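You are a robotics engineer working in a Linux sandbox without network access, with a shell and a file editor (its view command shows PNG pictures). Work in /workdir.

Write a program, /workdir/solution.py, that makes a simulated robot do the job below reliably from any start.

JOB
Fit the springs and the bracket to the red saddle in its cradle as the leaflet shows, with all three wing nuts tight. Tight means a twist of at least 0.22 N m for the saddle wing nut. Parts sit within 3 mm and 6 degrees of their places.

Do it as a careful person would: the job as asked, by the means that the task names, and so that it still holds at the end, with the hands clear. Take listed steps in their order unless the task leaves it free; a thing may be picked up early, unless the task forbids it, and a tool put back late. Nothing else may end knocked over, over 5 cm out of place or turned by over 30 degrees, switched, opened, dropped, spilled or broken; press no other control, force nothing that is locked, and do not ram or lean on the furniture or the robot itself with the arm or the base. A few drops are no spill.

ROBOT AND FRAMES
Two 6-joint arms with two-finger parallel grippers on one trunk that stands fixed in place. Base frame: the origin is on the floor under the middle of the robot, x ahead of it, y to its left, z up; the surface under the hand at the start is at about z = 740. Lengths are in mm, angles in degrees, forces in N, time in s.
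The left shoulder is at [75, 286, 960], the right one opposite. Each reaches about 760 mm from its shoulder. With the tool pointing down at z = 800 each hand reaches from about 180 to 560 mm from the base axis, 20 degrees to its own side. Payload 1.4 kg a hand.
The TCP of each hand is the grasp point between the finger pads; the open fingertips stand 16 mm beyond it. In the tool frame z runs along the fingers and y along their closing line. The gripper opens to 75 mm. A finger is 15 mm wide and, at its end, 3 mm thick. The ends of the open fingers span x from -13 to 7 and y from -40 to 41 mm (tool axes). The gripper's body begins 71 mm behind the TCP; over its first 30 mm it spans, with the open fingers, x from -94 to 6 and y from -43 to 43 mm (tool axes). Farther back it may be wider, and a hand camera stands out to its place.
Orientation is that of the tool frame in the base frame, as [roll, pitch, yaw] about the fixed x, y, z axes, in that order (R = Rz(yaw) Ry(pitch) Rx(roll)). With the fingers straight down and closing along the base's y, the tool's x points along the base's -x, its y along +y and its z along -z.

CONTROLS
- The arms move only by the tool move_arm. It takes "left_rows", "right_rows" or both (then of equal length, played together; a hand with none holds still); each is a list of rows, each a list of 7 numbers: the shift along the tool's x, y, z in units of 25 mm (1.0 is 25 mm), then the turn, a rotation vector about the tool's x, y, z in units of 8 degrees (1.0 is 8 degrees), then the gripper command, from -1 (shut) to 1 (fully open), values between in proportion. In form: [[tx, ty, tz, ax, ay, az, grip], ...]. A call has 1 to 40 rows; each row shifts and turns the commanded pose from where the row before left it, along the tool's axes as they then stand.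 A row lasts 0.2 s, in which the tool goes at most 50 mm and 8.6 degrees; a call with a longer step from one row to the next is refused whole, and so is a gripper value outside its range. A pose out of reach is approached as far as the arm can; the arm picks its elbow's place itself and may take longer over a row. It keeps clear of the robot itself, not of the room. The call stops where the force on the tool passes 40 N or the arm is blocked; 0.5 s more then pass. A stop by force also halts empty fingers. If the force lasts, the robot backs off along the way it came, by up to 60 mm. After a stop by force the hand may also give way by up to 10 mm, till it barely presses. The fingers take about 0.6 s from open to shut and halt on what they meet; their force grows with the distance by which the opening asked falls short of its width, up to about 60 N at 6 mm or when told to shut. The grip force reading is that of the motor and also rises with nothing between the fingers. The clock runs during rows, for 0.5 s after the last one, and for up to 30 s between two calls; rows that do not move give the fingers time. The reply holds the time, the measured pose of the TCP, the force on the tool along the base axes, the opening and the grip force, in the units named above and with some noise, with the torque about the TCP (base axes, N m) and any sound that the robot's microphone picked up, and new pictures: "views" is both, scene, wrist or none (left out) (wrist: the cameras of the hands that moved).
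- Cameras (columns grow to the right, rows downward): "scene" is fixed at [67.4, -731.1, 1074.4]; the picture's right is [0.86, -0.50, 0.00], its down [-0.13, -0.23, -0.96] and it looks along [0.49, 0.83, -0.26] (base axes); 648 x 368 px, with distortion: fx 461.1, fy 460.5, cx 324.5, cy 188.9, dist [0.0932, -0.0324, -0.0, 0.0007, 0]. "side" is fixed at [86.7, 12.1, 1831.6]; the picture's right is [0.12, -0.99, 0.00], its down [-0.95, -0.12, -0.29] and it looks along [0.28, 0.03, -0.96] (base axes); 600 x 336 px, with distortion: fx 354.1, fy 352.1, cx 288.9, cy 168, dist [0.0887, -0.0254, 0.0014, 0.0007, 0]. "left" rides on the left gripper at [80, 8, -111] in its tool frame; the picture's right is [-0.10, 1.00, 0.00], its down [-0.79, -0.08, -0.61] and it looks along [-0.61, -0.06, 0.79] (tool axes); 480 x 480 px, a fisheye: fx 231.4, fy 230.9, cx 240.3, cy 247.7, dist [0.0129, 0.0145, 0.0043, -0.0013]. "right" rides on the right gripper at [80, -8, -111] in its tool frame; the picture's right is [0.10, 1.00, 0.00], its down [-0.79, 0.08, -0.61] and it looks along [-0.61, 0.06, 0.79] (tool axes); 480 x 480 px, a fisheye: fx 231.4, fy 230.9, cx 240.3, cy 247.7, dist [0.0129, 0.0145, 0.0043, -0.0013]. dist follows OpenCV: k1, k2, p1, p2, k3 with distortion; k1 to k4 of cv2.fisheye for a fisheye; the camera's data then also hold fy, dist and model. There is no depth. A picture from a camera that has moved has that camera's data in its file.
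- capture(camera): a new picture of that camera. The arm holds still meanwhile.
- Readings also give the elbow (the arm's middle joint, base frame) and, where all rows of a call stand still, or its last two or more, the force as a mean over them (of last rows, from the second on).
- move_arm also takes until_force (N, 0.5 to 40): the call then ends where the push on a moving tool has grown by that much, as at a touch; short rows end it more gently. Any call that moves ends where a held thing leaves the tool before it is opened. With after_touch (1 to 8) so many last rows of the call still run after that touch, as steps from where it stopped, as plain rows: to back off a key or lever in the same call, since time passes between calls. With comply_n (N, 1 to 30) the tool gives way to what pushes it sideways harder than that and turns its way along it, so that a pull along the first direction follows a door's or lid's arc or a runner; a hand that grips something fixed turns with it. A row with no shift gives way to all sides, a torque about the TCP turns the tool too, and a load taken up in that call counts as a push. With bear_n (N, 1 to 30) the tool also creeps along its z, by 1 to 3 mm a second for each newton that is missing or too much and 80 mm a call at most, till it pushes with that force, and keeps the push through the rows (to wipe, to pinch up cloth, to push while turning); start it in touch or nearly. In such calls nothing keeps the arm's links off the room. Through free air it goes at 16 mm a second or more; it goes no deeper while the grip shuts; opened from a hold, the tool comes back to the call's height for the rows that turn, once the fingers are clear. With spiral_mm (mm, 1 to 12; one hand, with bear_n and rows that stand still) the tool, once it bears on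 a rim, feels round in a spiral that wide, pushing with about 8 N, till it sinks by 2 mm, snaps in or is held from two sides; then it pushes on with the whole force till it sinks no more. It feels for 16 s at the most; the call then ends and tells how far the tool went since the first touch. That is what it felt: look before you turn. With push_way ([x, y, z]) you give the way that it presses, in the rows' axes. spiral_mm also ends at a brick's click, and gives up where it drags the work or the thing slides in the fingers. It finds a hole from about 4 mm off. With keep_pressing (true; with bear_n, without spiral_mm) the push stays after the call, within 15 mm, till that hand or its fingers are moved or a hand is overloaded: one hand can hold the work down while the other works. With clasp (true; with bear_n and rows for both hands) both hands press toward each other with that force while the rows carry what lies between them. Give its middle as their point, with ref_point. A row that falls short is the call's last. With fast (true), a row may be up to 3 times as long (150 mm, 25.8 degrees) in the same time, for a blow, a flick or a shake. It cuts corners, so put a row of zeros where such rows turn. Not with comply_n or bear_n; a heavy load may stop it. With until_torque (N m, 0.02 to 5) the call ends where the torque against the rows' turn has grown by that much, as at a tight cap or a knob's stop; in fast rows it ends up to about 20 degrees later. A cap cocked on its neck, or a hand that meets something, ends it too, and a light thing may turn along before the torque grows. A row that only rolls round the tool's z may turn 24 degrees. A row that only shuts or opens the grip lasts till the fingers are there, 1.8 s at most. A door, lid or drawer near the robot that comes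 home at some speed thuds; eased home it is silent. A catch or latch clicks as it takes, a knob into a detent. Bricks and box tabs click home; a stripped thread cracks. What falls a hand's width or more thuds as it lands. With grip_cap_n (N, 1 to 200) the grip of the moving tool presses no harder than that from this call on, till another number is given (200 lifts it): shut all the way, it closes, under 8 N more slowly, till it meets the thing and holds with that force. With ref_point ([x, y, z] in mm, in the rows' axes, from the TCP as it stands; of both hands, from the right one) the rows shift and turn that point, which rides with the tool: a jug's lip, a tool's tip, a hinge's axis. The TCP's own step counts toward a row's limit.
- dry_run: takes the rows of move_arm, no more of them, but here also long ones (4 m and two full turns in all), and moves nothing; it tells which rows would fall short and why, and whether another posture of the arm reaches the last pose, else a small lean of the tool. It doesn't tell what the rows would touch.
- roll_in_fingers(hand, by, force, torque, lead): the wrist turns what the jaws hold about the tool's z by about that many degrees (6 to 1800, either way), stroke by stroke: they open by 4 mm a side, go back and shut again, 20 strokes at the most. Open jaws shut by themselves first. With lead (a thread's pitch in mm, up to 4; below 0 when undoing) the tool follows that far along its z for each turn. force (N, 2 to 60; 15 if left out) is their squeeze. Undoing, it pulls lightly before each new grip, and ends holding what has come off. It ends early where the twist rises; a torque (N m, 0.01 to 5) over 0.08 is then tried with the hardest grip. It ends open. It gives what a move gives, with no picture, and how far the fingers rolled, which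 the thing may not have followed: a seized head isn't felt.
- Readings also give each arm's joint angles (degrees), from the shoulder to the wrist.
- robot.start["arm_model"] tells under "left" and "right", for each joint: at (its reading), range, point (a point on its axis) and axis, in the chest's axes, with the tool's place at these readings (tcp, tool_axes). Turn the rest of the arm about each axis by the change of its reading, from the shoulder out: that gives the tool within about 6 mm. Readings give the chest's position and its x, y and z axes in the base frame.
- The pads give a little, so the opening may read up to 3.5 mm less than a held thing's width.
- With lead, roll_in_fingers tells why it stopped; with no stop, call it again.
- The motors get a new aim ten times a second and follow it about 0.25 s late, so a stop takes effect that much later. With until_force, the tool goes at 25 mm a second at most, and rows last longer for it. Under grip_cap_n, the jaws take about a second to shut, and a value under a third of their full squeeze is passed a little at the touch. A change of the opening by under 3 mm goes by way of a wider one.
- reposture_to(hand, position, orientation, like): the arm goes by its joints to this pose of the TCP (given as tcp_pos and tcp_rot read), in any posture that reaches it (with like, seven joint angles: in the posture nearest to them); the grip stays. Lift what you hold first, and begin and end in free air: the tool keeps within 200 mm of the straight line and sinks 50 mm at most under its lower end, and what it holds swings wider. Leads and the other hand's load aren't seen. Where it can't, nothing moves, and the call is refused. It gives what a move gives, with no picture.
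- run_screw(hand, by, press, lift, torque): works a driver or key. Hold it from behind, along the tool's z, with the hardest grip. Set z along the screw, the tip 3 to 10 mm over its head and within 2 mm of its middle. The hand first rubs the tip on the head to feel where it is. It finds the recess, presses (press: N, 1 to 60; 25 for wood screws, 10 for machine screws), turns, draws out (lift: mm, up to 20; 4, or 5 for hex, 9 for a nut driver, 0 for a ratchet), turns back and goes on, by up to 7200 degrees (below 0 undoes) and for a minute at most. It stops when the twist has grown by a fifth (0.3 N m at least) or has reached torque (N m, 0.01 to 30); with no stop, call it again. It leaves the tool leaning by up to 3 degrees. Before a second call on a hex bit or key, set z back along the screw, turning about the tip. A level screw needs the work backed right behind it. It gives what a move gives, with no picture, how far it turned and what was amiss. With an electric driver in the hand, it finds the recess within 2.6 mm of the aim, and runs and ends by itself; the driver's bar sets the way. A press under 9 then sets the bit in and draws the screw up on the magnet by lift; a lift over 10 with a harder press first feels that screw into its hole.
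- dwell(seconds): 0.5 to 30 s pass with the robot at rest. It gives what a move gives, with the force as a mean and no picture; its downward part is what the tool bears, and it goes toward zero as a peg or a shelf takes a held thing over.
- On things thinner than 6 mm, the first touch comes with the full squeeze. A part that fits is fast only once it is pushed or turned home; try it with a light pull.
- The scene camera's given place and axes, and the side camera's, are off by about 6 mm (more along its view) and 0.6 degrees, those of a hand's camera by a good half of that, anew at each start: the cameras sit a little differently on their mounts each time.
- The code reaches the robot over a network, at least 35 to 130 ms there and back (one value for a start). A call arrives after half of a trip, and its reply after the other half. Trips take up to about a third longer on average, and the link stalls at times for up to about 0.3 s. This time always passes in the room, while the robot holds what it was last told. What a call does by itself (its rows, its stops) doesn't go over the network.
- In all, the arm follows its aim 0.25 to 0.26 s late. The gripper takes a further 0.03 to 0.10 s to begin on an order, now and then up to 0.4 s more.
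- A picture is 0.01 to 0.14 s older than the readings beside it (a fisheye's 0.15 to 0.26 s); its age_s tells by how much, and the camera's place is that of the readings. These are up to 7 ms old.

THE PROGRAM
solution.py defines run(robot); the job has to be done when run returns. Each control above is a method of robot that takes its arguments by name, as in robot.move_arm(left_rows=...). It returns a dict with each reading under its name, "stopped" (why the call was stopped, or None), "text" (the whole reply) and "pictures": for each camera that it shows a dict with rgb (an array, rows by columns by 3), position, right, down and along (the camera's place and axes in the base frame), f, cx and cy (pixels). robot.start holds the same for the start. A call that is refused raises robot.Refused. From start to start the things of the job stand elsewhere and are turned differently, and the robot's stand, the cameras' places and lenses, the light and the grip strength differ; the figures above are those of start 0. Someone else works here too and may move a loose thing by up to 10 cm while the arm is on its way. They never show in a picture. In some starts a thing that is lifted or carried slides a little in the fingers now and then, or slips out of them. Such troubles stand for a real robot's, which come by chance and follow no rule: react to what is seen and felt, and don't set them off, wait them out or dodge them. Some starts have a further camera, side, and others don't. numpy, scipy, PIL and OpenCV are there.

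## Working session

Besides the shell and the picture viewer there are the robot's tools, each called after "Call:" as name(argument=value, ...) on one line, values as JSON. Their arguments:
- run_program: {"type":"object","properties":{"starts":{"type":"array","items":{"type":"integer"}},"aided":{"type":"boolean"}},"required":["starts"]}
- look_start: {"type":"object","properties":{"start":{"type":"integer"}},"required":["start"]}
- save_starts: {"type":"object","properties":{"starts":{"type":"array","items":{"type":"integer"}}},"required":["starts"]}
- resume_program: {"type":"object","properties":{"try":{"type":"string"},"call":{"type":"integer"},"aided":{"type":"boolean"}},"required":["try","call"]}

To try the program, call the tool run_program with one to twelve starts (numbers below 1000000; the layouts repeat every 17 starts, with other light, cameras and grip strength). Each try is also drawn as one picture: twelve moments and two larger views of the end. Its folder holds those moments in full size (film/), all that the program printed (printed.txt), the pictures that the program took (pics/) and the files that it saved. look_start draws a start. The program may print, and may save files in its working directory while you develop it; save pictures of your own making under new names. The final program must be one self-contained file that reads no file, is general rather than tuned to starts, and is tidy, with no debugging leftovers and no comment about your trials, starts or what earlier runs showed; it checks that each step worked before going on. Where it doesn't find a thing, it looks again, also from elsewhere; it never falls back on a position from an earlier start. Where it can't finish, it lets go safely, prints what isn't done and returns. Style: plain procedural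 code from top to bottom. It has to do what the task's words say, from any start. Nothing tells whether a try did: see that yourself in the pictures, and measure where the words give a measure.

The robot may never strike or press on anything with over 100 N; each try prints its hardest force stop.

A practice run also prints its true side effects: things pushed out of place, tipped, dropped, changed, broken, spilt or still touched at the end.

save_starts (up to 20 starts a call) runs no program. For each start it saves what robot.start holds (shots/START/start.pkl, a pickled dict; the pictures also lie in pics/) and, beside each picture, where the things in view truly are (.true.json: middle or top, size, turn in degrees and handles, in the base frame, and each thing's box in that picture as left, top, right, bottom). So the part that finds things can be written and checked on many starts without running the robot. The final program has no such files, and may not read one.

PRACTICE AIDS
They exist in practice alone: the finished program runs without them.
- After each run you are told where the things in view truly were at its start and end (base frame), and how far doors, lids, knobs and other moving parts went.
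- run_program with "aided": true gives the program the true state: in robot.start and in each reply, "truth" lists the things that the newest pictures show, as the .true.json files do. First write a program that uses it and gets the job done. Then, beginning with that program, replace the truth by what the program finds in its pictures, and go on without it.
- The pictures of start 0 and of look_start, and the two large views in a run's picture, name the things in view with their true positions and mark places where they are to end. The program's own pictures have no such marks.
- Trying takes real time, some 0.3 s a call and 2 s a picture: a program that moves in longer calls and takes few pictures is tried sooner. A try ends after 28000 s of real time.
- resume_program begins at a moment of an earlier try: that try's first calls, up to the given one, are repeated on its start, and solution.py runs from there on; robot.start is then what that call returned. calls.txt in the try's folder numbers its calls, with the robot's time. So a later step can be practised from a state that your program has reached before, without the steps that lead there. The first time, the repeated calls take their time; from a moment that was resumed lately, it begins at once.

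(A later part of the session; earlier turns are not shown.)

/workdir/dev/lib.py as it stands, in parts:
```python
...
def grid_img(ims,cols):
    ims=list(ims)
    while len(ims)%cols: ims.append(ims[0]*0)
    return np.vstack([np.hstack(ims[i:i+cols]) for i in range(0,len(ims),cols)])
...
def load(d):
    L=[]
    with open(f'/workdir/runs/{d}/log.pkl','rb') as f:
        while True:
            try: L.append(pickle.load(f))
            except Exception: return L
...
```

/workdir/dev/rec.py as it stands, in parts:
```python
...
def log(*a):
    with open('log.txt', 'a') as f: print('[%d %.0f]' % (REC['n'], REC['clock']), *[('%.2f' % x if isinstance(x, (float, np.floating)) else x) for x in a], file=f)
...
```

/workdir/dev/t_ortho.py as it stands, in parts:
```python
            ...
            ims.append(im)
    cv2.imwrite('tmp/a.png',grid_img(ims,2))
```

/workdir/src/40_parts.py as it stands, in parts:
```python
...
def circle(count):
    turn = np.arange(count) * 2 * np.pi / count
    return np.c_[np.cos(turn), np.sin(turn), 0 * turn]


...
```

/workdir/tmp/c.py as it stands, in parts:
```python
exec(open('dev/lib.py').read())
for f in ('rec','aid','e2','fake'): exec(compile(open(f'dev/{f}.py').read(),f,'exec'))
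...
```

Call:
run_program(starts=[38,40,45,47,48,49,50,43,35,36,42,37], aided=true)

```text
start 38: the program ran to its end; ended at 854 s after 331 calls; force stops 0; side effects: none; picture: runs/007_start38/film.png
truly, at the start (base frame, mm): rubber pad middle [305.0, 22.0, 746.0], turned 51.0 degrees; saddle washer middle [457.0, -67.0, 750.0], turned -101.0 degrees; rubber pad middle [571.0, -84.0, 755.0], turned 164.0 degrees; saddle washer middle [384.0, -140.0, 750.0], turned -80.0 degrees; rubber pad middle [691.0, -125.0, 746.0], turned 132.0 degrees; saddle washer middle [451.0, -121.0, 750.0], turned -105.0 degrees; coil spring middle [733.0, -194.0, 760.0], turned 29.0 degrees; spring cup middle [509.0, -115.0, 754.0], turned -168.0 degrees; coil spring middle [522.0, -276.0, 760.0], turned 43.0 degrees; spring cup middle [321.0, 100.0, 745.0], turned -156.0 degrees; nose spacer middle [597.0, -162.0, 771.0], turned -144.0 degrees; saddle bracket middle [431.0, 471.0, 777.0], turned 177.0 degrees; saddle wing nut middle [539.0, -182.0, 760.0], turned -23.0 degrees; saddle wing nut middle [359.0, -296.0, 751.0], turned 3.0 degrees; saddle wing nut middle [357.0, -9.0, 753.0], turned -79.0 degrees; pedal block middle [445.0, -335.0, 776.0], turned -80.0 degrees
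truly, at the end (base frame, mm): rubber pad middle [408.0, 252.0, 764.0], turned -5.0 degrees; saddle washer middle [408.0, 252.0, 772.0], turned 83.0 degrees; rubber pad middle [571.0, -84.0, 755.0], turned 164.0 degrees; saddle washer middle [384.0, -140.0, 750.0], turned -80.0 degrees; rubber pad middle [691.0, -125.0, 746.0], turned 132.0 degrees; saddle washer middle [451.0, -121.0, 750.0], turned -105.0 degrees; coil spring middle [733.0, -194.0, 760.0], turned 29.0 degrees; spring cup middle [509.0, -115.0, 754.0], turned -168.0 degrees; coil spring middle [522.0, -276.0, 760.0], turned 43.0 degrees; spring cup middle [321.0, 100.0, 745.0], turned -156.0 degrees; nose spacer middle [597.0, -162.0, 771.0], turned -144.0 degrees; saddle bracket middle [431.0, 471.0, 777.0], turned 177.0 degrees; saddle wing nut middle [465.0, 56.0, 771.0], turned 45.0 degrees; saddle wing nut middle [359.0, -296.0, 751.0], turned 3.0 degrees; saddle wing nut middle [357.0, -9.0, 753.0], turned -79.0 degrees; red saddle middle [466.0, 190.0, 789.0], turned -90.0 degrees

start 40: the program ran to its end; ended at 763 s after 306 calls; force stops 1, the hardest at 40 N; side effects: none; picture: runs/007_start40/film.png
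truly, at the start (base frame, mm): rubber pad middle [450.0, -265.0, 746.0], turned 21.0 degrees; saddle washer middle [411.0, -70.0, 750.0], turned -89.0 degrees; rubber pad middle [528.0, -271.0, 746.0], turned 174.0 degrees; saddle washer middle [490.0, -67.0, 750.0], turned -96.0 degrees; rubber pad middle [712.0, -134.0, 746.0], turned -9.0 degrees; saddle washer middle [398.0, -120.0, 756.0], turned -90.0 degrees; coil spring middle [557.0, -65.0, 769.0], turned -71.0 degrees; spring cup middle [670.0, -219.0, 745.0], turned 176.0 degrees; coil spring middle [507.0, -134.0, 769.0], turned -114.0 degrees; spring cup middle [322.0, 99.0, 745.0], turned -90.0 degrees; nose spacer middle [354.0, -311.0, 762.0], turned 6.0 degrees; saddle bracket middle [423.0, 497.0, 777.0], turned 11.0 degrees; saddle wing nut middle [717.0, -64.0, 751.0], turned 28.0 degrees; saddle wing nut middle [312.0, 202.0, 751.0], turned -82.0 degrees; saddle wing nut middle [497.0, -3.0, 752.0], turned 139.0 degrees; pedal block middle [445.0, -335.0, 776.0], turned -80.0 degrees
truly, at the end (base frame, mm): rubber pad middle [463.0, 64.0, 775.0], turned 154.0 degrees; saddle washer middle [525.0, 246.0, 762.0], turned 102.0 degrees; rubber pad middle [528.0, -271.0, 746.0], turned 174.0 degrees; saddle washer middle [490.0, -67.0, 750.0], turned -96.0 degrees; rubber pad middle [712.0, -134.0, 746.0], turned -9.0 degrees; saddle washer middle [398.0, -120.0, 756.0], turned -90.0 degrees; coil spring middle [557.0, -65.0, 769.0], turned -71.0 degrees; spring cup middle [670.0, -219.0, 745.0], turned 176.0 degrees; coil spring middle [507.0, -134.0, 769.0], turned -114.0 degrees; spring cup middle [322.0, 99.0, 745.0], turned -90.0 degrees; nose spacer middle [354.0, -311.0, 762.0],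 turned 6.0 degrees; saddle bracket middle [423.0, 497.0, 777.0], turned 11.0 degrees; saddle wing nut middle [717.0, -64.0, 751.0], turned 28.0 degrees; saddle wing nut middle [505.0, 243.0, 772.0], turned -146.0 degrees; saddle wing nut middle [497.0, -3.0, 752.0], turned 139.0 degrees; red saddle middle [466.0, 186.0, 795.0], turned -91.0 degrees

start 45: the program ran to its end; ended at 762 s after 294 calls; force stops 1, the hardest at 40 N; side effects: seat nut is still touched; picture: runs/007_start45/film.png
truly, at the start (base frame, mm): rubber pad middle [555.0, -81.0, 755.0], turned 175.0 degrees; saddle washer middle [477.0, -107.0, 750.0], turned -123.0 degrees; rubber pad middle [722.0, -176.0, 746.0], turned 129.0 degrees; saddle washer middle [379.0, -126.0, 750.0], turned -110.0 degrees; rubber pad middle [636.0, -255.0, 746.0], turned 92.0 degrees; saddle washer middle [361.0, -175.0, 750.0], turned -75.0 degrees; coil spring middle [555.0, 3.0, 762.0], turned 64.0 degrees; spring cup middle [705.0, -104.0, 745.0], turned 32.0 degrees; coil spring middle [482.0, -244.0, 754.0], turned 1.0 degrees; spring cup middle [546.0, -263.0, 745.0], turned -62.0 degrees; nose spacer middle [584.0, -144.0, 771.0], turned 170.0 degrees; saddle bracket middle [484.0, 554.0, 777.0], turned 1.0 degrees; saddle wing nut middle [460.0, -292.0, 751.0], turned -173.0 degrees; saddle wing nut middle [311.0, -96.0, 751.0], turned -85.0 degrees; saddle wing nut middle [421.0, -252.0, 751.0], turned -1.0 degrees; pedal block middle [445.0, -335.0, 776.0], turned -80.0 degrees
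truly, at the end (base frame, mm): rubber pad middle [466.0, 67.0, 764.0], turned -169.0 degrees; saddle washer middle [477.0, -107.0, 750.0], turned -123.0 degrees; rubber pad middle [722.0, -176.0, 746.0], turned 129.0 degrees; saddle washer middle [405.0, 250.0, 759.0], turned 6.0 degrees; rubber pad middle [636.0, -255.0, 746.0], turned 92.0 degrees; saddle washer middle [361.0, -175.0, 750.0], turned -75.0 degrees; coil spring middle [555.0, 3.0, 762.0], turned 64.0 degrees; spring cup middle [705.0, -104.0, 745.0], turned 32.0 degrees; coil spring middle [482.0, -244.0, 754.0], turned 1.0 degrees; spring cup middle [546.0, -263.0, 745.0], turned -62.0 degrees; nose spacer middle [584.0, -144.0, 771.0], turned 170.0 degrees; saddle bracket middle [484.0, 554.0, 777.0], turned 1.0 degrees; saddle wing nut middle [460.0, -292.0, 751.0], turned -173.0 degrees; saddle wing nut middle [311.0, -96.0, 751.0], turned -85.0 degrees; saddle wing nut middle [466.0, 67.0, 832.0], turned -15.0 degrees; red saddle middle [464.0, 188.0, 789.0], turned -89.0 degrees

start 47: the program did not end by itself; ended at 140 s after 59 calls; force stops 0; side effects: none; picture: runs/007_start47/film.png
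truly, at the start (base frame, mm): rubber pad middle [556.0, -83.0, 755.0], turned -55.0 degrees; saddle washer middle [413.0, -106.0, 750.0], turned -73.0 degrees; rubber pad middle [362.0, 51.0, 746.0], turned 177.0 degrees; saddle washer middle [410.0, -156.0, 750.0], turned -69.0 degrees; rubber pad middle [717.0, -130.0, 746.0], turned -146.0 degrees; saddle washer middle [534.0, -216.0, 750.0], turned -102.0 degrees; coil spring middle [604.0, -321.0, 760.0], turned 123.0 degrees; spring cup middle [348.0, 125.0, 745.0], turned 162.0 degrees; coil spring middle [756.0, -266.0, 760.0], turned 138.0 degrees; spring cup middle [364.0, -30.0, 745.0], turned 83.0 degrees; nose spacer middle [537.0, -138.0, 771.0], turned 151.0 degrees; saddle bracket middle [474.0, 455.0, 777.0], turned -80.0 degrees; saddle wing nut middle [339.0, -129.0, 751.0], turned 54.0 degrees; saddle wing nut middle [543.0, -299.0, 751.0], turned -36.0 degrees; saddle wing nut middle [378.0, -296.0, 751.0], turned 151.0 degrees; pedal block middle [495.0, -385.0, 776.0], turned -80.0 degrees
truly, at the end (base frame, mm): rubber pad middle [556.0, -83.0, 755.0], turned -55.0 degrees; saddle washer middle [413.0, -106.0, 750.0], turned -73.0 degrees; rubber pad middle [362.0, 51.0, 746.0], turned 177.0 degrees; saddle washer middle [410.0, -156.0, 750.0], turned -69.0 degrees; rubber pad middle [717.0, -130.0, 746.0], turned -146.0 degrees; saddle washer middle [534.0, -216.0, 750.0], turned -102.0 degrees; coil spring middle [604.0, -321.0, 760.0], turned 123.0 degrees; spring cup middle [348.0, 125.0, 745.0], turned 162.0 degrees; coil spring middle [756.0, -266.0, 760.0], turned 138.0 degrees; spring cup middle [364.0, -30.0, 745.0], turned 83.0 degrees; nose spacer middle [537.0, -138.0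, 771.0], turned 151.0 degrees; saddle bracket middle [474.0, 455.0, 777.0], turned -80.0 degrees; saddle wing nut middle [339.0, -129.0, 751.0], turned 54.0 degrees; saddle wing nut middle [543.0, -299.0, 751.0], turned -36.0 degrees; saddle wing nut middle [378.0, -296.0, 751.0], turned 151.0 degrees; red saddle middle [515.0, 139.0, 789.0], turned -90.0 degrees

start 48: the program ran to its end; ended at 433 s after 193 calls; force stops 0; side effects: none; picture: runs/007_start48/film.png
truly, at the start (base frame, mm): rubber pad middle [287.0, -217.0, 746.0], turned -35.0 degrees; saddle washer middle [304.0, -12.0, 750.0], turned -100.0 degrees; rubber pad middle [274.0, 190.0, 746.0], turned 142.0 degrees; saddle washer middle [346.0, -2.0, 755.0], turned -88.0 degrees; rubber pad middle [656.0, -29.0, 746.0], turned -153.0 degrees; saddle washer middle [320.0, -86.0, 750.0], turned -116.0 degrees; coil spring middle [613.0, -189.0, 760.0], turned 32.0 degrees; spring cup middle [545.0, -182.0, 745.0], turned -180.0 degrees; coil spring middle [443.0, -220.0, 760.0], turned -121.0 degrees; spring cup middle [388.0, -216.0, 745.0], turned -172.0 degrees; nose spacer middle [524.0, -43.0, 771.0], turned 108.0 degrees; saddle bracket middle [416.0, 566.0, 777.0], turned 177.0 degrees; saddle wing nut middle [414.0, 48.0, 753.0], turned -51.0 degrees; saddle wing nut middle [264.0, 98.0, 751.0], turned -97.0 degrees; saddle wing nut middle [444.0, -46.0, 760.0], turned 145.0 degrees; pedal block middle [395.0, -285.0, 776.0], turned -80.0 degrees
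truly, at the end (base frame, mm): rubber pad middle [287.0, -217.0, 746.0], turned -35.0 degrees; saddle washer middle [304.0, -12.0, 750.0], turned -100.0 degrees; rubber pad middle [472.0, 302.0, 764.0], turned 28.0 degrees; saddle washer middle [346.0, -2.0, 755.0], turned -88.0 degrees; rubber pad middle [656.0, -29.0, 746.0], turned -153.0 degrees; saddle washer middle [285.0, -99.0, 759.0], turned 24.0 degrees; coil spring middle [613.0, -189.0, 760.0], turned 32.0 degrees; spring cup middle [545.0, -182.0, 745.0], turned -180.0 degrees; coil spring middle [443.0, -220.0, 760.0], turned -121.0 degrees; spring cup middle [388.0, -216.0, 745.0], turned -172.0 degrees; nose spacer middle [524.0, -43.0, 771.0], turned 108.0 degrees; saddle bracket middle [416.0, 566.0, 777.0], turned 177.0 degrees; saddle wing nut middle [414.0, 48.0, 753.0], turned -51.0 degrees; saddle wing nut middle [472.0, 302.0, 832.0], turned -99.0 degrees; saddle wing nut middle [444.0, -46.0, 760.0], turned 145.0 degrees; red saddle middle [415.0, 239.0, 789.0], turned -89.0 degrees

start 49: the program ran to its end; ended at 589 s after 261 calls; force stops 0; side effects: none; picture: runs/007_start49/film.png
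truly, at the start (base frame, mm): rubber pad middle [528.0, -78.0, 755.0], turned -97.0 degrees; saddle washer middle [377.0, -70.0, 750.0], turned -76.0 degrees; rubber pad middle [330.0, -55.0, 755.0], turned 91.0 degrees; saddle washer middle [440.0, -94.0, 750.0], turned -75.0 degrees; rubber pad middle [739.0, -234.0, 746.0], turned 1.0 degrees; saddle washer middle [412.0, -136.0, 750.0], turned -107.0 degrees; coil spring middle [579.0, -94.0, 769.0], turned -179.0 degrees; spring cup middle [710.0, -94.0, 745.0], turned -79.0 degrees; coil spring middle [324.0, -204.0, 769.0], turned -173.0 degrees; spring cup middle [474.0, -274.0, 745.0], turned 67.0 degrees; nose spacer middle [555.0, -319.0, 762.0], turned -80.0 degrees; saddle bracket middle [516.0, 515.0, 777.0], turned 173.0 degrees; saddle wing nut middle [337.0, -268.0, 751.0], turned -43.0 degrees; saddle wing nut middle [336.0, 29.0, 751.0], turned 69.0 degrees; saddle wing nut middle [362.0, -130.0, 760.0], turned -62.0 degrees; red saddle middle [465.0, 189.0, 789.0], turned -90.0 degrees
truly, at the end (base frame, mm): rubber pad middle [528.0, -78.0, 755.0], turned -97.0 degrees; saddle washer middle [538.0, 280.0, 759.0], turned -45.0 degrees; rubber pad middle [508.0, 271.0, 773.0], turned -79.0 degrees; saddle washer middle [440.0, -94.0, 750.0], turned -75.0 degrees; rubber pad middle [739.0, -234.0, 746.0], turned 1.0 degrees; saddle washer middle [412.0, -136.0, 750.0], turned -107.0 degrees; coil spring middle [579.0, -94.0, 769.0], turned -179.0 degrees; spring cup middle [710.0, -94.0, 745.0], turned -79.0 degrees; coil spring middle [324.0, -204.0, 769.0], turned -173.0 degrees; spring cup middle [474.0, -274.0, 745.0], turned 67.0 degrees; nose spacer middle [555.0, -319.0, 762.0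], turned -80.0 degrees; saddle bracket middle [516.0, 515.0, 777.0], turned 173.0 degrees; saddle wing nut middle [337.0, -268.0, 751.0], turned -43.0 degrees; saddle wing nut middle [336.0, 29.0, 751.0], turned 69.0 degrees; saddle wing nut middle [523.0, 253.0, 832.0], turned -101.0 degrees; red saddle middle [465.0, 190.0, 789.0], turned -90.0 degrees

start 50: the program ran to its end; ended at 842 s after 323 calls; force stops 0; side effects: none; picture: runs/007_start50/film.png
truly, at the start (base frame, mm): rubber pad middle [322.0, 120.0, 746.0], turned -54.0 degrees; saddle washer middle [529.0, -133.0, 750.0], turned -104.0 degrees; rubber pad middle [360.0, -230.0, 755.0], turned -174.0 degrees; saddle washer middle [466.0, -123.0, 750.0], turned -102.0 degrees; rubber pad middle [388.0, -357.0, 746.0], turned -98.0 degrees; saddle washer middle [417.0, -168.0, 758.0], turned -74.0 degrees; coil spring middle [579.0, -181.0, 769.0], turned -82.0 degrees; spring cup middle [298.0, -193.0, 745.0], turned 120.0 degrees; coil spring middle [750.0, -115.0, 760.0], turned 119.0 degrees; spring cup middle [673.0, -193.0, 745.0], turned 174.0 degrees; nose spacer middle [471.0, -74.0, 771.0], turned 161.0 degrees; saddle bracket middle [388.0, 459.0, 777.0], turned 101.0 degrees; saddle wing nut middle [365.0, -145.0, 760.0], turned 43.0 degrees; saddle wing nut middle [471.0, -201.0, 760.0], turned 133.0 degrees; saddle wing nut middle [295.0, -88.0, 751.0], turned 136.0 degrees; red saddle middle [465.0, 139.0, 789.0], turned -90.0 degrees
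truly, at the end (base frame, mm): rubber pad middle [406.0, 202.0, 764.0], turned 6.0 degrees; saddle washer middle [529.0, -133.0, 750.0], turned -104.0 degrees; rubber pad middle [360.0, -230.0, 755.0], turned -174.0 degrees; saddle washer middle [466.0, -123.0, 750.0], turned -102.0 degrees; rubber pad middle [388.0, -357.0, 746.0], turned -98.0 degrees; saddle washer middle [458.0, 3.0, 759.0], turned 9.0 degrees; coil spring middle [579.0, -181.0, 769.0], turned -82.0 degrees; spring cup middle [298.0, -193.0, 745.0], turned 120.0 degrees; coil spring middle [750.0, -115.0, 760.0], turned 119.0 degrees; spring cup middle [673.0, -193.0, 745.0], turned 174.0 degrees; nose spacer middle [471.0, -74.0, 771.0], turned 161.0 degrees; saddle bracket middle [450.0, 456.0, 777.0], turned 101.0 degrees; saddle wing nut middle [365.0, -145.0, 760.0], turned 43.0 degrees; saddle wing nut middle [471.0, -201.0, 760.0], turned 133.0 degrees; saddle wing nut middle [406.0, 202.0, 832.0], turned 56.0 degrees; red saddle middle [465.0, 140.0, 789.0], turned -89.0 degrees

start 43: the program ran to its end; ended at 794 s after 319 calls; force stops 0; side effects: none; picture: runs/007_start43/film.png
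truly, at the start (base frame, mm): rubber pad middle [583.0, -232.0, 755.0], turned -91.0 degrees; saddle washer middle [469.0, -148.0, 750.0], turned -77.0 degrees; rubber pad middle [585.0, -159.0, 755.0], turned 170.0 degrees; saddle washer middle [367.0, -113.0, 750.0], turned -109.0 degrees; rubber pad middle [475.0, -250.0, 755.0], turned -57.0 degrees; saddle washer middle [531.0, -198.0, 750.0], turned -109.0 degrees; coil spring middle [469.0, -193.0, 769.0], turned 84.0 degrees; spring cup middle [536.0, -65.0, 749.0], turned -148.0 degrees; coil spring middle [528.0, -148.0, 769.0], turned -168.0 degrees; spring cup middle [346.0, -335.0, 745.0], turned 59.0 degrees; nose spacer middle [303.0, -230.0, 762.0], turned -73.0 degrees; saddle bracket middle [471.0, 446.0, 777.0], turned 68.0 degrees; saddle wing nut middle [326.0, 104.0, 751.0], turned 4.0 degrees; saddle wing nut middle [718.0, -145.0, 751.0], turned 154.0 degrees; saddle wing nut middle [309.0, 45.0, 751.0], turned -131.0 degrees; pedal block middle [445.0, -385.0, 776.0], turned -80.0 degrees
truly, at the end (base frame, mm): rubber pad middle [583.0, -232.0, 755.0], turned -91.0 degrees; saddle washer middle [469.0, -148.0, 750.0], turned -77.0 degrees; rubber pad middle [585.0, -159.0, 755.0], turned 170.0 degrees; saddle washer middle [406.0, 203.0, 759.0], turned 93.0 degrees; rubber pad middle [463.0, 19.0, 764.0], turned -101.0 degrees; saddle washer middle [531.0, -198.0, 750.0], turned -109.0 degrees; coil spring middle [469.0, -193.0, 769.0], turned 84.0 degrees; spring cup middle [536.0, -65.0, 749.0], turned -148.0 degrees; coil spring middle [528.0, -148.0, 769.0], turned -168.0 degrees; spring cup middle [346.0, -335.0, 745.0], turned 59.0 degrees; nose spacer middle [303.0, -230.0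, 762.0], turned -73.0 degrees; saddle bracket middle [471.0, 446.0, 777.0], turned 68.0 degrees; saddle wing nut middle [326.0, 104.0, 751.0], turned 4.0 degrees; saddle wing nut middle [718.0, -145.0, 751.0], turned 154.0 degrees; saddle wing nut middle [406.0, 203.0, 832.0], turned 65.0 degrees; red saddle middle [464.0, 140.0, 789.0], turned -90.0 degrees

start 35: the program ran to its end; ended at 775 s after 319 calls; force stops 0; side effects: none; picture: runs/007_start35/film.png
truly, at the start (base frame, mm): rubber pad middle [357.0, -148.0, 751.0], turned 176.0 degrees; saddle washer middle [420.0, -111.0, 750.0], turned -80.0 degrees; rubber pad middle [365.0, -13.0, 746.0], turned -18.0 degrees; saddle washer middle [524.0, -209.0, 750.0], turned -62.0 degrees; rubber pad middle [381.0, 94.0, 746.0], turned 12.0 degrees; saddle washer middle [570.0, -147.0, 750.0], turned -110.0 degrees; coil spring middle [751.0, -185.0, 760.0], turned 8.0 degrees; spring cup middle [565.0, -336.0, 745.0], turned 69.0 degrees; coil spring middle [517.0, -115.0, 769.0], turned -151.0 degrees; spring cup middle [508.0, -313.0, 745.0], turned -119.0 degrees; nose spacer middle [503.0, -64.0, 759.0], turned 175.0 degrees; saddle bracket middle [444.0, 466.0, 777.0], turned -95.0 degrees; saddle wing nut middle [360.0, -98.0, 755.0], turned -163.0 degrees; saddle wing nut middle [758.0, -137.0, 751.0], turned -175.0 degrees; saddle wing nut middle [521.0, -257.0, 760.0], turned -153.0 degrees; pedal block middle [495.0, -385.0, 776.0], turned -80.0 degrees
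truly, at the end (base frame, mm): rubber pad middle [357.0, -148.0, 751.0], turned 176.0 degrees; saddle washer middle [466.0, 182.0, 764.0], turned 151.0 degrees; rubber pad middle [457.0, 202.0, 764.0], turned 1.0 degrees; saddle washer middle [524.0, -209.0, 750.0], turned -62.0 degrees; rubber pad middle [381.0, 94.0, 746.0], turned 12.0 degrees; saddle washer middle [570.0, -147.0, 750.0], turned -110.0 degrees; coil spring middle [751.0, -185.0, 760.0], turned 8.0 degrees; spring cup middle [565.0, -336.0, 745.0], turned 69.0 degrees; coil spring middle [517.0, -115.0, 769.0], turned -151.0 degrees; spring cup middle [508.0, -313.0, 745.0], turned -119.0 degrees; nose spacer middle [503.0, -64.0, 759.0], turned 175.0 degrees; saddle bracket middle [444.0, 466.0, 777.0], turned -95.0 degrees; saddle wing nut middle [360.0, -98.0, 755.0], turned -163.0 degrees; saddle wing nut middle [758.0, -137.0, 751.0], turned -175.0 degrees; saddle wing nut middle [515.0, 18.0, 832.0], turned 178.0 degrees; red saddle middle [515.0, 139.0, 789.0], turned -90.0 degrees

start 36: the program ran to its end; ended at 796 s after 323 calls; force stops 1, the hardest at 43 N; side effects: none; picture: runs/007_start36/film.png
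truly, at the start (base frame, mm): rubber pad middle [368.0, 187.0, 746.0], turned -93.0 degrees; saddle washer middle [548.0, -202.0, 750.0], turned -91.0 degrees; rubber pad middle [592.0, -157.0, 755.0], turned -7.0 degrees; saddle washer middle [504.0, -214.0, 750.0], turned -110.0 degrees; rubber pad middle [553.0, -270.0, 755.0], turned 0.0 degrees; saddle washer middle [495.0, -284.0, 750.0], turned -99.0 degrees; coil spring middle [536.0, -123.0, 769.0], turned -23.0 degrees; spring cup middle [362.0, -83.0, 745.0], turned -46.0 degrees; coil spring middle [482.0, -377.0, 760.0], turned 62.0 degrees; spring cup middle [565.0, -325.0, 746.0], turned -72.0 degrees; nose spacer middle [737.0, -270.0, 762.0], turned -144.0 degrees; saddle bracket middle [578.0, 414.0, 777.0], turned -174.0 degrees; saddle wing nut middle [394.0, -372.0, 751.0], turned 109.0 degrees; saddle wing nut middle [367.0, -334.0, 747.0], turned 152.0 degrees; saddle wing nut middle [344.0, -216.0, 751.0], turned -64.0 degrees; pedal block middle [495.0, -435.0, 776.0], turned -80.0 degrees
truly, at the end (base frame, mm): rubber pad middle [456.0, 151.0, 764.0], turned 105.0 degrees; saddle washer middle [548.0, -202.0, 750.0], turned -91.0 degrees; rubber pad middle [592.0, -157.0, 755.0], turned -7.0 degrees; saddle washer middle [504.0, -214.0, 750.0], turned -110.0 degrees; rubber pad middle [553.0, -270.0, 755.0], turned 0.0 degrees; saddle washer middle [501.0, -25.0, 759.0], turned 52.0 degrees; coil spring middle [536.0, -123.0, 769.0], turned -23.0 degrees; spring cup middle [362.0, -83.0, 745.0], turned -46.0 degrees; coil spring middle [482.0, -377.0, 760.0], turned 62.0 degrees; spring cup middle [565.0, -325.0, 746.0], turned -72.0 degrees; nose spacer middle [737.0, -270.0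, 762.0], turned -144.0 degrees; saddle bracket middle [578.0, 414.0, 777.0], turned -174.0 degrees; saddle wing nut middle [516.0, -32.0, 833.0], turned -69.0 degrees; saddle wing nut middle [367.0, -334.0, 747.0], turned 152.0 degrees; saddle wing nut middle [344.0, -216.0, 751.0], turned -64.0 degrees; red saddle middle [515.0, 90.0, 789.0], turned -89.0 degrees

start 42: the program ran to its end; ended at 770 s after 326 calls; force stops 0; side effects: none; picture: runs/007_start42/film.png
truly, at the start (base frame, mm): rubber pad middle [315.0, 12.0, 746.0], turned 152.0 degrees; saddle washer middle [377.0, -70.0, 750.0], turned -89.0 degrees; rubber pad middle [553.0, -78.0, 755.0], turned -7.0 degrees; saddle washer middle [500.0, -157.0, 750.0], turned -101.0 degrees; rubber pad middle [738.0, -82.0, 746.0], turned 145.0 degrees; saddle washer middle [367.0, -154.0, 750.0], turned -85.0 degrees; coil spring middle [697.0, -225.0, 760.0], turned -106.0 degrees; spring cup middle [312.0, 167.0, 745.0], turned 8.0 degrees; coil spring middle [366.0, -295.0, 760.0], turned -166.0 degrees; spring cup middle [479.0, -106.0, 754.0], turned 128.0 degrees; nose spacer middle [634.0, -62.0, 771.0], turned 117.0 degrees; saddle bracket middle [596.0, 503.0, 777.0], turned 2.0 degrees; saddle wing nut middle [295.0, -227.0, 747.0], turned 124.0 degrees; saddle wing nut middle [473.0, -283.0, 751.0], turned -177.0 degrees; saddle wing nut middle [573.0, -155.0, 760.0], turned -86.0 degrees; pedal block middle [445.0, -335.0, 776.0], turned -80.0 degrees
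truly, at the end (base frame, mm): rubber pad middle [408.0, 251.0, 764.0], turned 131.0 degrees; saddle washer middle [416.0, 176.0, 759.0], turned -135.0 degrees; rubber pad middle [553.0, -78.0, 755.0], turned -7.0 degrees; saddle washer middle [500.0, -157.0, 750.0], turned -101.0 degrees; rubber pad middle [738.0, -82.0, 746.0], turned 145.0 degrees; saddle washer middle [367.0, -154.0, 750.0], turned -85.0 degrees; coil spring middle [697.0, -225.0, 760.0], turned -106.0 degrees; spring cup middle [312.0, 167.0, 745.0], turned 8.0 degrees; coil spring middle [366.0, -295.0, 760.0], turned -166.0 degrees; spring cup middle [479.0, -106.0, 754.0], turned 128.0 degrees; nose spacer middle [634.0, -62.0, 771.0], turned 117.0 degrees; saddle bracket middle [596.0, 503.0, 777.0], turned 2.0 degrees; saddle wing nut middle [295.0, -227.0, 747.0], turned 124.0 degrees; saddle wing nut middle [473.0, -283.0, 751.0], turned -177.0 degrees; saddle wing nut middle [485.0, 81.0, 767.0], turned -49.0 degrees; red saddle middle [465.0, 188.0, 789.0], turned -90.0 degrees

start 37: the program ran to its end; ended at 826 s after 337 calls; force stops 0; side effects: none; picture: runs/007_start37/film.png
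truly, at the start (base frame, mm): rubber pad middle [442.0, -5.0, 746.0], turned -18.0 degrees; saddle washer middle [425.0, -60.0, 756.0], turned -119.0 degrees; rubber pad middle [486.0, -103.0, 755.0], turned 134.0 degrees; saddle washer middle [351.0, -77.0, 750.0], turned -78.0 degrees; rubber pad middle [645.0, -144.0, 753.0], turned -70.0 degrees; saddle washer middle [427.0, -169.0, 754.0], turned -104.0 degrees; coil spring middle [572.0, -210.0, 769.0], turned 46.0 degrees; spring cup middle [501.0, -290.0, 745.0], turned 69.0 degrees; coil spring middle [288.0, -241.0, 754.0], turned 134.0 degrees; spring cup middle [687.0, -57.0, 745.0], turned -60.0 degrees; nose spacer middle [413.0, -262.0, 762.0], turned 94.0 degrees; saddle bracket middle [464.0, 495.0, 777.0], turned -5.0 degrees; saddle wing nut middle [554.0, -100.0, 760.0], turned -146.0 degrees; saddle wing nut middle [325.0, -133.0, 760.0], turned -28.0 degrees; saddle wing nut middle [378.0, 1.0, 749.0], turned 8.0 degrees; knurled nut middle [490.0, -467.0, 874.0], turned -90.0 degrees
truly, at the end (base frame, mm): rubber pad middle [408.0, 252.0, 764.0], turned -3.0 degrees; saddle washer middle [425.0, -60.0, 756.0], turned -119.0 degrees; rubber pad middle [486.0, -103.0, 755.0], turned 134.0 degrees; saddle washer middle [386.0, 251.0, 764.0], turned 81.0 degrees; rubber pad middle [645.0, -144.0, 753.0], turned -70.0 degrees; saddle washer middle [427.0, -169.0, 754.0], turned -104.0 degrees; coil spring middle [572.0, -210.0, 769.0], turned 46.0 degrees; spring cup middle [501.0, -290.0, 745.0], turned 69.0 degrees; coil spring middle [288.0, -241.0, 754.0], turned 134.0 degrees; spring cup middle [687.0, -57.0, 745.0], turned -60.0 degrees; nose spacer middle [413.0, -262.0, 762.0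], turned 94.0 degrees; saddle bracket middle [464.0, 495.0, 777.0], turned -5.0 degrees; saddle wing nut middle [554.0, -100.0, 760.0], turned -146.0 degrees; saddle wing nut middle [530.0, 281.0, 766.0], turned 94.0 degrees; saddle wing nut middle [378.0, 1.0, 749.0], turned 8.0 degrees; red saddle middle [466.0, 190.0, 789.0], turned -90.0 degrees
```

```bash
cd /workdir; cat runs/007_start47/printed.txt runs/007_start47/log.txt | tail -5; cat > dev/show.py <<'E'
import sys,re
for l in open(f'/workdir/runs/{sys.argv[1]}/log.txt'):
    if len(sys.argv)>2 and not re.search(sys.argv[2],l): continue
    l=re.sub(r'-?\d+\.\d+',lambda m:('%.1f'%float(m[0])) if abs(float(m[0]))>=1 else m[0].replace('0.','.',1),l)
    print(re.sub(r'\[ ','[',re.sub(r' +',' ',l.rstrip()))[:int(sys.argv[3]) if len(sys.argv)>3 else 250])
E
python dev/show.py 007_start38 | grep -v " up " | head -90
```

```text
[59 134] cal [464.0 190.0 0. ] [464.9 190.6 -0. ] [-0. 0. -.26]
[59 134] PLAN pad left 1 .00 True [302.5 21.7 740. ] [305.0, 22.0, 746.0]
[61 158] take pad [1.8 .11 -0. ] .85
[62 161] at 14 [.13 -.05 -0. ] 14.0 [0. 0. 1.1]
[63 161] take pad [.36 .17 0. ] .69
[64 164] at 0 [1.1 -1.2 -3.5] 3.5 [-.5 1.9 5.3]
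[65 166] shut 29.5 32.0 [.36 -2.7 -3.2] [-.2 .6 6. ]
[67 168] held 29.5 .81 [.06 .03 19.2] [-.28 2.8 19.2] [.03 .68 -0. ]
[70 178] stud [1.6 -1.1 0. ] .66 held [.18 -.17 .03] .91
[72 180] stud [1.1 -1.3 -0. ] .69 held [-.05 .02 .02] .95
[73 184] hover [-.43 -1.4 2.5] tilt [.12 .01 -.26] F [-.3 -.9 .5] Tz -.01 lag [.39 .41 .31 -.24 .38 .29] w 29.5 [0. 0. 0.]
[74 186] peck [-1.0 -1.7 -1.6] tilt [.11 .23 -.29] F [.1 -.1 5.2] Tz -.01 lag [.42 1.1 1.0 -1.4 .57 .08] w 29.5 [0. 0. 0.]
[76 190] hover [1.1 -1.3 4.4] tilt [.13 -.21 -.26] F [-.3 .2 1.3] Tz -.02 lag [.35 .23 .69 -.48 .42 .17] w 29.5 [0. -0. 0.]
[77 192] peck [-.08 -1.1 -7.6] tilt [.16 .14 -.23] F [.1 0. .9] Tz -.03 lag [.32 .4 .58 -.24 .69 -.02] w 29.5 [0. -0. 0.]
[79 196] hover [1.0 -1.1 4.8] tilt [.08 -.12 -.19] F [-.7 -.8 1.1] Tz .01 lag [.28 .16 .8 -.65 .35 .06] w 29.5 [0. -0. 0.]
[80 198] peck [-.21 -1.1 -7.4] tilt [.02 .18 -.1 ] F [.2 .2 1. ] Tz -.01 lag [.24 .43 .6 -.29 .49 .05] w 29.5 [0. -0. 0.]
[82 202] hover [.7 -.94 3.4] tilt [.03 -.04 -.16] F [.7 0. -.7] Tz .03 lag [.37 .36 .51 -.39 .18 .36] w 29.5 [.62 .78 0. ]
[83 204] peck [-.19 -.46 -8.3] tilt [.15 .37 -.17] F [.6 -.5 .2] Tz -.01 lag [.34 .26 .61 -.33 .46 .27] w 29.5 [.62 .78 0. ]
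[85 208] hover [1.2 -2.2 3.7] tilt [.07 -.12 -.06] F [0. .1 .6] Tz -.03 lag [.3 .39 .56 -.38 .31 -.09] w 29.5 [.68 -.74 0. ]
[86 210] peck [-.25 -1.1 -8.4 ] tilt [.1 .24 .14] F [.1 -.4 .7] Tz .04 lag [.2 .4 .37 -.1 .55 .5 ] w 29.5 [.68 -.74 0. ]
[88 214] hover [-.84 -1.5 3.4] tilt [.17 .01 .08] F [-.4 -.3 .7] Tz .00 lag [-.02 -.19 .59 -.49 .24 -.06] w 29.2 [-1.0 -1.1 0. ]
[89 216] peck [-2.2 -1.7 -1.4] tilt [.09 .23 .04] F [.6 -1.3 5.7] Tz .00 lag [.19 1.1 .96 -1.4 .61 .44] w 29.2 [-1.0 -1.1 0. ]
[91 220] hover [.11 -.93 3.4 ] tilt [.03 -.04 -.16] F [0. .2 .6] Tz .02 lag [.48 .32 .46 -.37 .26 .47] w 29.2 [.32 1.5 0. ]
[92 222] peck [-1.3 -.37 -1.5 ] tilt [.14 .36 -.07] F [-.6 -1.4 5. ] Tz .01 lag [.45 1.1 1.1 -1.6 .47 .55] w 29.2 [.32 1.5 0. ]
[94 225] hover [.71 -2.9 2.5] tilt [.11 .02 -.16] F [-.3 -.1 -.1] Tz -.04 lag [.18 .39 .31 -.25 .2 -.12] w 29.0 [1.2 -1.6 0. ]
[95 227] peck [-.13 -2.3 -8.1] tilt [.13 .38 .03] F [-.6 .3 .5] Tz -.03 lag [.26 .38 .48 -.33 .55 .38] w 29.0 [1.2 -1.6 0. ]
[97 231] hover [-1.4 -4.1 3.0] tilt [.11 .01 -.43] F [.7 .2 .1] Tz .00 lag [.1 .38 .48 -.38 .26 -.26] w 29.0 [-1.1 -1.6 0. ]
[98 232] peck [-1.7 -2.9 -1.4] tilt [.01 .19 -.09] F [-.1 .2 4.8] Tz .02 lag [.28 1.1 1.1 -1.4 .47 .09] w 29.0 [-1.1 -1.6 0. ]
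[100 236] hover [-2.2 .31 1.3] tilt [.25 .49 -.06] F [.8 -.1 .6] Tz .02 lag [.56 -1. .78 -.69 .32 .66] w 29.2 [-1.2 2.8 0. ]
[101 238] peck [-1.8 -.51 -1.3] tilt [.02 .18 -.07] F [.7 -.1 7.2] Tz -.01 lag [.59 .89 1.2 -1.5 .55 .7 ] w 29.0 [-1.2 2.8 0. ]
[103 241] hover [-1.7 -3.3 2.7] tilt [.03 .04 -.32] F [1.2 .2 1.3] Tz -.02 lag [.01 -.7 .74 -.46 .13 -.35] w 29.0 [-2.5 -1.6 0. ]
[104 243] peck [-4.0 -2.9 -1.4] tilt [.08 .24 .23] F [-.7 0. 5.4] Tz -.02 lag [.32 1.1 .93 -1.4 .36 .22] w 29.0 [-2.5 -1.6 0. ]
[105 249] wiggle [-3.4 -2.8 -1.2] tilt [.47 .35 .05] F [-.4 .5 1.4] Tz -.01 lag [.48 .79 -.31 -.59 .44 .67] w 29.0 2
[106 255] wiggle [-3.4 -4.9 -1.2] tilt [.18 .87 -.07] F [-2.5 -.6 2.7] Tz .03 lag [.72 .69 -.16 -1.0 .26 .83] w 29.0 4
[107 260] wiggle [-2.0 -5.7 -1.0] tilt [-.17 1.1 -.09] F [-.7 -.4 1.4] Tz .05 lag [.68 .66 -.05 -1.3 -.34 .77] w 29.0 6
[108 266] wiggle [-.27 -3.3 -1.4] tilt [.6 1.3 -.05] F [-2.3 -.2 1. ] Tz .07 lag [.7 .64 -.21 -1.4 -0. .82] w 29.0 9
[110 270] hover [-.25 -5.5 3.9] tilt [.06 -.12 -.43] F [1. .5 .2] Tz .00 lag [.1 .17 .52 -.41 .18 -.25] w 29.0 [-.43 -3.0 0. ]
[111 272] peck [-1.5 -4.6 -1.3] tilt [.09 .24 -.2 ] F [.5 -.5 6.4] Tz .00 lag [.39 1.1 1.1 -1.5 .51 .05] w 29.0 [-.43 -3.0 0. ]
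[112 277] wiggle [-1.3 -4.2 -1.2] tilt [.53 .27 -.15] F [-1.8 -.7 2.6] Tz -.02 lag [.53 1.1 -.29 -.64 .67 .54] w 29.0 2
[113 283] wiggle [-1.4 -4.8 -1.2] tilt [.24 .78 -.27] F [-3.3 -.8 3.1] Tz .02 lag [.57 1.1 -.27 -1.0 .49 .47] w 28.8 4
[114 289] wiggle [-1.4 -6.3 -1.4] tilt [.52 1.1 .04] F [-1.5 -.6 1.7] Tz .05 lag [.93 1.0 -.28 -1.3 .55 1.1] w 28.8 6
[115 295] wiggle [-1.9 -7.6 -1.4] tilt [.27 1.7 -.08] F [-2.9 -.9 3.8] Tz .07 lag [1.1 1.1 -.47 -1.8 .31 1.1] w 28.8 9
[117 298] hover [-3.8 -1.3 1.5] tilt [-.09 .29 -.07] F [2.2 -.4 .2] Tz .03 lag [.55 -.68 .36 -.31 -.35 .65] w 28.8 [-2.3 1.9 0. ]
[118 300] peck [-3.8 -1.0 -1.5] tilt [-.01 .33 -.07] F [-.5 -.7 5.9] Tz -.01 lag [.54 1.0 1.1 -1.5 -0. .65] w 28.8 [-2.3 1.9 0. ]
[119 306] wiggle [-3.0 -1.1 -1.5] tilt [.16 .21 -.16] F [-2.1 -.4 2. ] Tz .00 lag [.62 .86 -.45 -.32 -.03 .62] w 28.8 2
[120 312] wiggle [-3.1 -2.6 -1.3] tilt [.12 .59 -.17] F [-1.6 -.4 3. ] Tz .05 lag [.93 .9 -.5 -.61 .21 .93] w 28.8 4
[121 317] wiggle [-2.4 -3.1 -1.2] tilt [.15 .87 -.37] F [-1.6 -1.2 3.7] Tz -.02 lag [1.0 .88 -.48 -.9 0. .83] w 28.8 6
[122 323] wiggle [1.7 .59 -1.6] tilt [.66 .88 -.15] F [-1. -1.1 2. ] Tz .04 lag [.68 .64 -.27 -1. .33 .69] w 28.8 9
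[124 327] hover [1.1 .94 3.5] tilt [.1 -.13 -.26] F [-.5 -.2 .4] Tz .02 lag [.43 .59 .28 -.25 .38 .34] w 28.8 [1.3 2.7 0. ]
[125 328] peck [.12 .93 -1.7 ] tilt [.05 -.05 -.27] F [-.3 .3 5.4] Tz .04 lag [.43 1.4 .55 -.95 .59 .2 ] w 28.8 [1.3 2.7 0. ]
[126 334] wiggle [.4 1.0 -1.5] tilt [.34 .24 -.16] F [-1.4 -1.1 1.4] Tz .05 lag [.51 1.1 -.41 -.49 .55 .51] w 28.8 2
[127 340] wiggle [1.3 .01 -6.4] tilt [-.02 .49 -.28] F [-1.3 -.1 -.1] Tz .03 lag [.57 .71 -.93 .33 .31 .47] w 28.8 4
[129 344] hover [2.2 -2.5 3.5 ] tilt [.03 -.25 -.06] F [.1 .6 .4] Tz -.02 lag [.15 .64 -.04 -.1 .2 -.27] w 28.8 [1.9 -2.4 0. ]
[130 345] peck [.97 -3.4 -1.3] tilt [.14 .16 .04] F [.1 -.6 7. ] Tz -.01 lag [.18 1.1 1. -1.4 .58 .22] w 28.8 [1.9 -2.4 0. ]
[131 351] wiggle [1.2 -3.1 -1.4] tilt [.48 .36 .05] F [-.6 .7 5.1] Tz .03 lag [.41 1.4 .13 -1.1 1.1 .62] w 28.8 2
[132 356] wiggle [1.4 -2.4 -1.8] tilt [.88 .46 -.13] F [-1.3 .5 6.8] Tz .04 lag [.61 1.6 -.27 -.99 1.5 .64] w 28.8 4
[133 362] wiggle [1.5 -2.5 -1.9] tilt [.9 1.0 -.24] F [-2.1 -.5 5.4] Tz .00 lag [.65 1.4 -.07 -1.6 1.4 .58] w 28.8 6
[134 368] wiggle [1.5 -3.3 -1.8] tilt [1.1 1.4 -.13] F [-2. -1.1 5.7] Tz .04 lag [.92 1.6 -.36 -1.9 1.6 .96] w 28.8 9
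[136 371] hover [-.2 -.19 3.2] tilt [.12 .01 -.16] F [-1.5 -.4 -.1] Tz .01 lag [.63 .62 .07 -.28 .39 .64] w 28.8 [1.3 2.7 0. ]
[137 373] peck [.33 .13 -3.7] tilt [.13 -.22 -.16] F [-.3 0. .9] Tz .00 lag [.6 .74 .01 -.03 .39 .61] w 28.8 [1.3 2.7 0. ]
[138 395] clock: 395.0|left_tcp_pos: [408.9, 253.7, 773.5]|left_tcp_rot: [-177.8, 1.6, 119.3]|left_wrist_force: [-1.0, -.5, 3.6]|left_mean force: [.06, -.99, 4.3]|left_wrist_torque: [.01, .06, -.05]|left_gripper_width: 28.8|left_grip_force: 55.3|left
[138 395] spiral [.59 -.05 -65.6] tilt [-1.3 .51 -.42] F [-1. -.5 3.6] Tz -.05 lag [0. 0. 0. 0. 0. 0.] w 28.8
[141 403] resync [.06 -.07 -.09 .16 -0. .06] clock: 402.7|left_tcp_pos: [407.7, 254.9, 838.5]|left_tcp_rot: [-178.9, -.7, 119.7]|left_wrist_force: [.2, .4, 1.3]|left_wrist_torque: [.0, -.02, -.01]|left_gripper_width: 28.8|left_grip_force:
[142 404] hover [-1.5 -1.7 -.62] tilt [.1 .54 -.04] F [-.5 -.3 -.6] Tz .02 lag [-.14 -.89 .14 -.19 .24 -.32] w 28.8 [.27 -3.0 0. ]
[143 406] peck [-.85 -2.2 -1.3] tilt [.11 .3 -.15] F [.9 -.2 5.6] Tz -.04 lag [-.12 .66 .68 -1.2 -.02 -.44] w 28.8 [.27 -3.0 0. ]
[144 423] clock: 422.8|left_tcp_pos: [406.6, 255.0, 837.4]|left_tcp_rot: [-179.0, .9, 119.6]|left_wrist_force: [-3.1, .8, 4.6]|left_mean force: [-.34, -.45, 4.8]|left_wrist_torque: [-.04, -.01, -.06]|left_gripper_width: 28.8|left_grip_force: 55.9|lef
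[144 423] spiral [-1.1 1.4 -1.5] tilt [-.13 -.18 -.05] F [-3.1 .8 4.6] Tz -.06 lag [0. 0. 0. 0. 0. 0.] w 28.8
[147 427] resync [.06 -.01 -.01 .02 -0. .06] clock: 427.3|left_tcp_pos: [408.4, 252.6, 841.8]|left_tcp_rot: [-179.0, .7, 119.6]|left_wrist_force: [-.3, .5, -.1]|left_wrist_torque: [-.03, .0, .02]|left_gripper_width: 28.5|left_grip_force:
[148 428] hover [-1.7 -.79 1.3] tilt [.11 .31 -.07] F [1.2 .4 -1.1] Tz .03 lag [.28 -.52 .16 .12 .11 .33] w 28.5 [-0. 0. 0.]
[149 430] peck [-1.1 -1.3 -1.3] tilt [-.07 .13 -.07] F [-.6 .7 4.2] Tz .00 lag [.27 1.2 .86 -1.3 .29 .33] w 28.5 [-0. 0. 0.]
[151 433] hover [-1.7 .74 3.5] tilt [.2 .32 .05] F [-.4 0. .3] Tz .02 lag [.16 -.01 .56 -.79 .14 .34] w 28.5 [-.48 .51 0. ]
[152 435] peck [-2.3 .37 -1.5] tilt [.1 .45 -.02] F [-.2 0. 6.5] Tz .00 lag [.09 1.1 1.0 -1.6 .53 .25] w 28.5 [-.48 .51 0. ]
[154 438] hover [-1.4 -.4 1.9] tilt [.05 .38 -.13] F [-.8 -.3 .4] Tz -.02 lag [-.21 .19 .49 -.56 -.07 -.49] w 28.5 [-.6 -1.3 0. ]
[155 440] peck [-1.2 -.09 -1.5] tilt [.19 .06 .28] F [.4 .4 4.6] Tz -.03 lag [-.13 1.2 .83 -1.2 .33 -.08] w 28.5 [-.6 -1.3 0. ]
[157 443] hover [-.32 .52 3.2] tilt [.06 -.06 .04] F [-.9 -.4 .4] Tz -.04 lag [.27 .53 .31 -.27 -.08 .47] w 28.5 [.01 1.4 0. ]
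[158 445] peck [-1.7 .1 -1.5 ] tilt [-.2 .17 .13] F [.1 -.5 6.1] Tz .03 lag [.2 1.3 .67 -1.2 .24 .52] w 28.5 [.01 1.4 0. ]
[160 449] hover [.66 -.08 2.8 ] tilt [-.18 .16 -.03] F [-.5 0. .4] Tz -.01 lag [-.34 .41 .42 -.43 -.48 -.54] w 28.5 [.83 -1.1 0. ]
[161 450] peck [.65 .47 -7.3 ] tilt [.01 .11 -.02] F [.1 .6 .3] Tz .01 lag [-.32 .61 .34 -.14 -0. -.51] w 28.5 [.83 -1.1 0. ]
[162 453] down [.61 .33 -34.4] tilt [.11 .15 -.07] F [.7 .1 .9] Tz .01 lag [-.08 .28 .84 -.77 .02 -.29] w 28.5
[166 458] end [('rubber pad', [407.0, 253.0, 764.0], 0, [758.0, 771.0])]
[166 458] PLAN washer left 1 -2.5 True [454.9 -68.3 749. ] [457.0, -67.0, 750.0]
[168 469] take washer [1.5 -.54 0. ] .61
[169 472] at 14 [-2.7 .47 1.7 ] 12.2 [-.2 1.6 .6]
[170 472] take washer [-1.9 .91 -0. ] .60
[171 475] at 0 [-3.2 -.43 -1.5] 1.4 [-.2 1. .6]
[172 477] shut 20.5 22.0 [-3.0 1.9 -1.1] [.5 .2 1.9]
[174 479] held 20.5 .81 [2.6 .2 17.3] [2.7 -2. 17.3] [.07 1.2 .02]
[178 492] stud [.4 -.06 0. ] .78 held [.07 -.31 -.01] .79
[180 494] stud [.63 .36 0. ] .76 held [-.05 -.12 -.01] .82
[181 497] hover [-.12 .9 3.5] tilt [.07 -.03 .02] F [1. -.6 -.3] Tz -.02 lag [-.2 .57 .33 -.36 -.19 -.34] w 20.5 [-0. -0. 0.]cat: runs/007_start47/log.txt: No such file or directory
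```

```bash
cd /workdir && grep -h END runs/007*/log.txt; ls runs/007_start47; cat runs/007_start47/printed.txt; tail -3 runs/007_start47/calls.txt; dmesg 2>/dev/null | tail -3; df -h /workdir | tail -1; grep -E "STOP|TEXT|Trace|no plan" runs/007*/log.txt | cut -c1-220; rm -f tmp/a.png; cat > dev/pecks.py <<'E'
exec(open('dev/lib.py').read())
ims=[]
R=sorted(glob.glob('runs/%s_*/log.pkl'%sys.argv[1]))
S={r:[e for e in load(r.split('/')[1]) if e['kind']=='state'] for r in R}
for kind in ('pad','washer','nut'):
  for r in R:
    im=np.full((170,170,3),255,np.uint8);cv2.circle(im,(85,85),30,(200,200,200));cv2.rectangle(im,(0,0),(169,169),0);cv2.putText(im,kind+r.split('start')[1][:3],(2,12),0,.4,0)
    E=[e for e in S[r] if e['part']==kind];z=[]
    k=[i for i,e in enumerate(E) if e['tag']=='spiral']
    E=E[:k[0]] if k else E
    for a,e in zip(E,E[1:]):
        if e['tag']=='peck':
            ok=e['force'][2]<2.2
            if not ok: z.append(e['rel'][2])
            f=lambda v:(int(85-15*v[1]),int(85-15*v[0]))
            cv2.line(im,f(a['rel']),f(e['rel']),(220,220,220));cv2.circle(im,f(e['rel']),2,(0,160,0) if ok else (0,0,255),-1)
    if z: cv2.putText(im,'z %.1f %.1f %.1f'%(z[0],np.median(z),z[-1]),(2,165),0,.4,0)
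    ims.append(im)
cv2.imwrite('tmp/a.png',grid_img(ims,len(R)))
E
python dev/pecks.py 007
```

```text
[319 774] END real 1639 s, pics 50
[323 795] END real 1589 s, pics 50
[337 826] END real 1642 s, pics 50
[331 853] END real 1622 s, pics 50
[306 763] END real 1615 s, pics 50
[326 770] END real 1574 s, pics 50
[319 793] END real 1627 s, pics 50
[294 762] END real 1574 s, pics 50
[193 432] END real 1076 s, pics 46
[261 588] END real 1346 s, pics 50
[323 842] END real 1635 s, pics 50
calls.txt
film
film.png
log.pkl
pics
printed.txt
solution.py
57 137.0 s capture
58 140.2 s move_arm
59 140.3 s capture
/dev/vda        252G  3.0G   79G   4% /
runs/007_start35/log.txt:[232 606] STOPPED stopped in row 2 (left hand): it sank and bears again, or is held from two sides; the commanded pose is now the measured one
runs/007_start36/log.txt:[318 789] STOPPED stopped in row 7 (right hand): the force on the tool passed its limit at 43 N (the readings are from after the stop); the commanded pose is now the measured one
runs/007_start37/log.txt:[257 676] STOPPED stopped in row 2 (left hand): it sank and bears again, or is held from two sides; the commanded pose is now the measured one
runs/007_start38/log.txt:[295 790] STOPPED stopped in row 1 (right hand): the held thing left the tool; the commanded pose is now the measured one
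runs/007_start40/log.txt:[74 173] STOPPED stopped in row 3 (right hand): the force on the tool passed its limit at 40 N (the readings are from after the stop); the commanded pose is now the measured one
runs/007_start40/log.txt:[121 289] STOPPED stopped in row 2 (right hand): it sank and bears again, or is held from two sides; the commanded pose is now the measured one
runs/007_start40/log.txt:[127 310] STOPPED stopped in row 2 (right hand): it sank and bears again, or is held from two sides; the commanded pose is now the measured one
runs/007_start43/log.txt:[134 332] STOPPED stopped in row 2 (right hand): it sank and bears again, or is held from two sides; the commanded pose is now the measured one
runs/007_start43/log.txt:[239 638] STOPPED stopped in row 2 (left hand): it sank and bears again, or is held from two sides; the commanded pose is now the measured one
runs/007_start45/log.txt:[229 638] STOPPED stopped in row 2 (left hand): it sank and bears again, or is held from two sides; the commanded pose is now the measured one
runs/007_start45/log.txt:[235 659] STOPPED stopped in row 2 (left hand): it sank and bears again, or is held from two sides; the commanded pose is now the measured one
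runs/007_start45/log.txt:[251 690] STOPPED stopped in row 3 (right hand): the force on the tool passed its limit at 40 N (the readings are from after the stop); the commanded pose is now the measured one
runs/007_start48/log.txt:[120 274] STOPPED stopped in row 2 (left hand): it sank and bears again, or is held from two sides; the commanded pose is now the measured one
runs/007_start50/log.txt:[313 824] STOPPED stopped in row 6 (left hand): the held thing left the tool; the commanded pose is now the measured one
```

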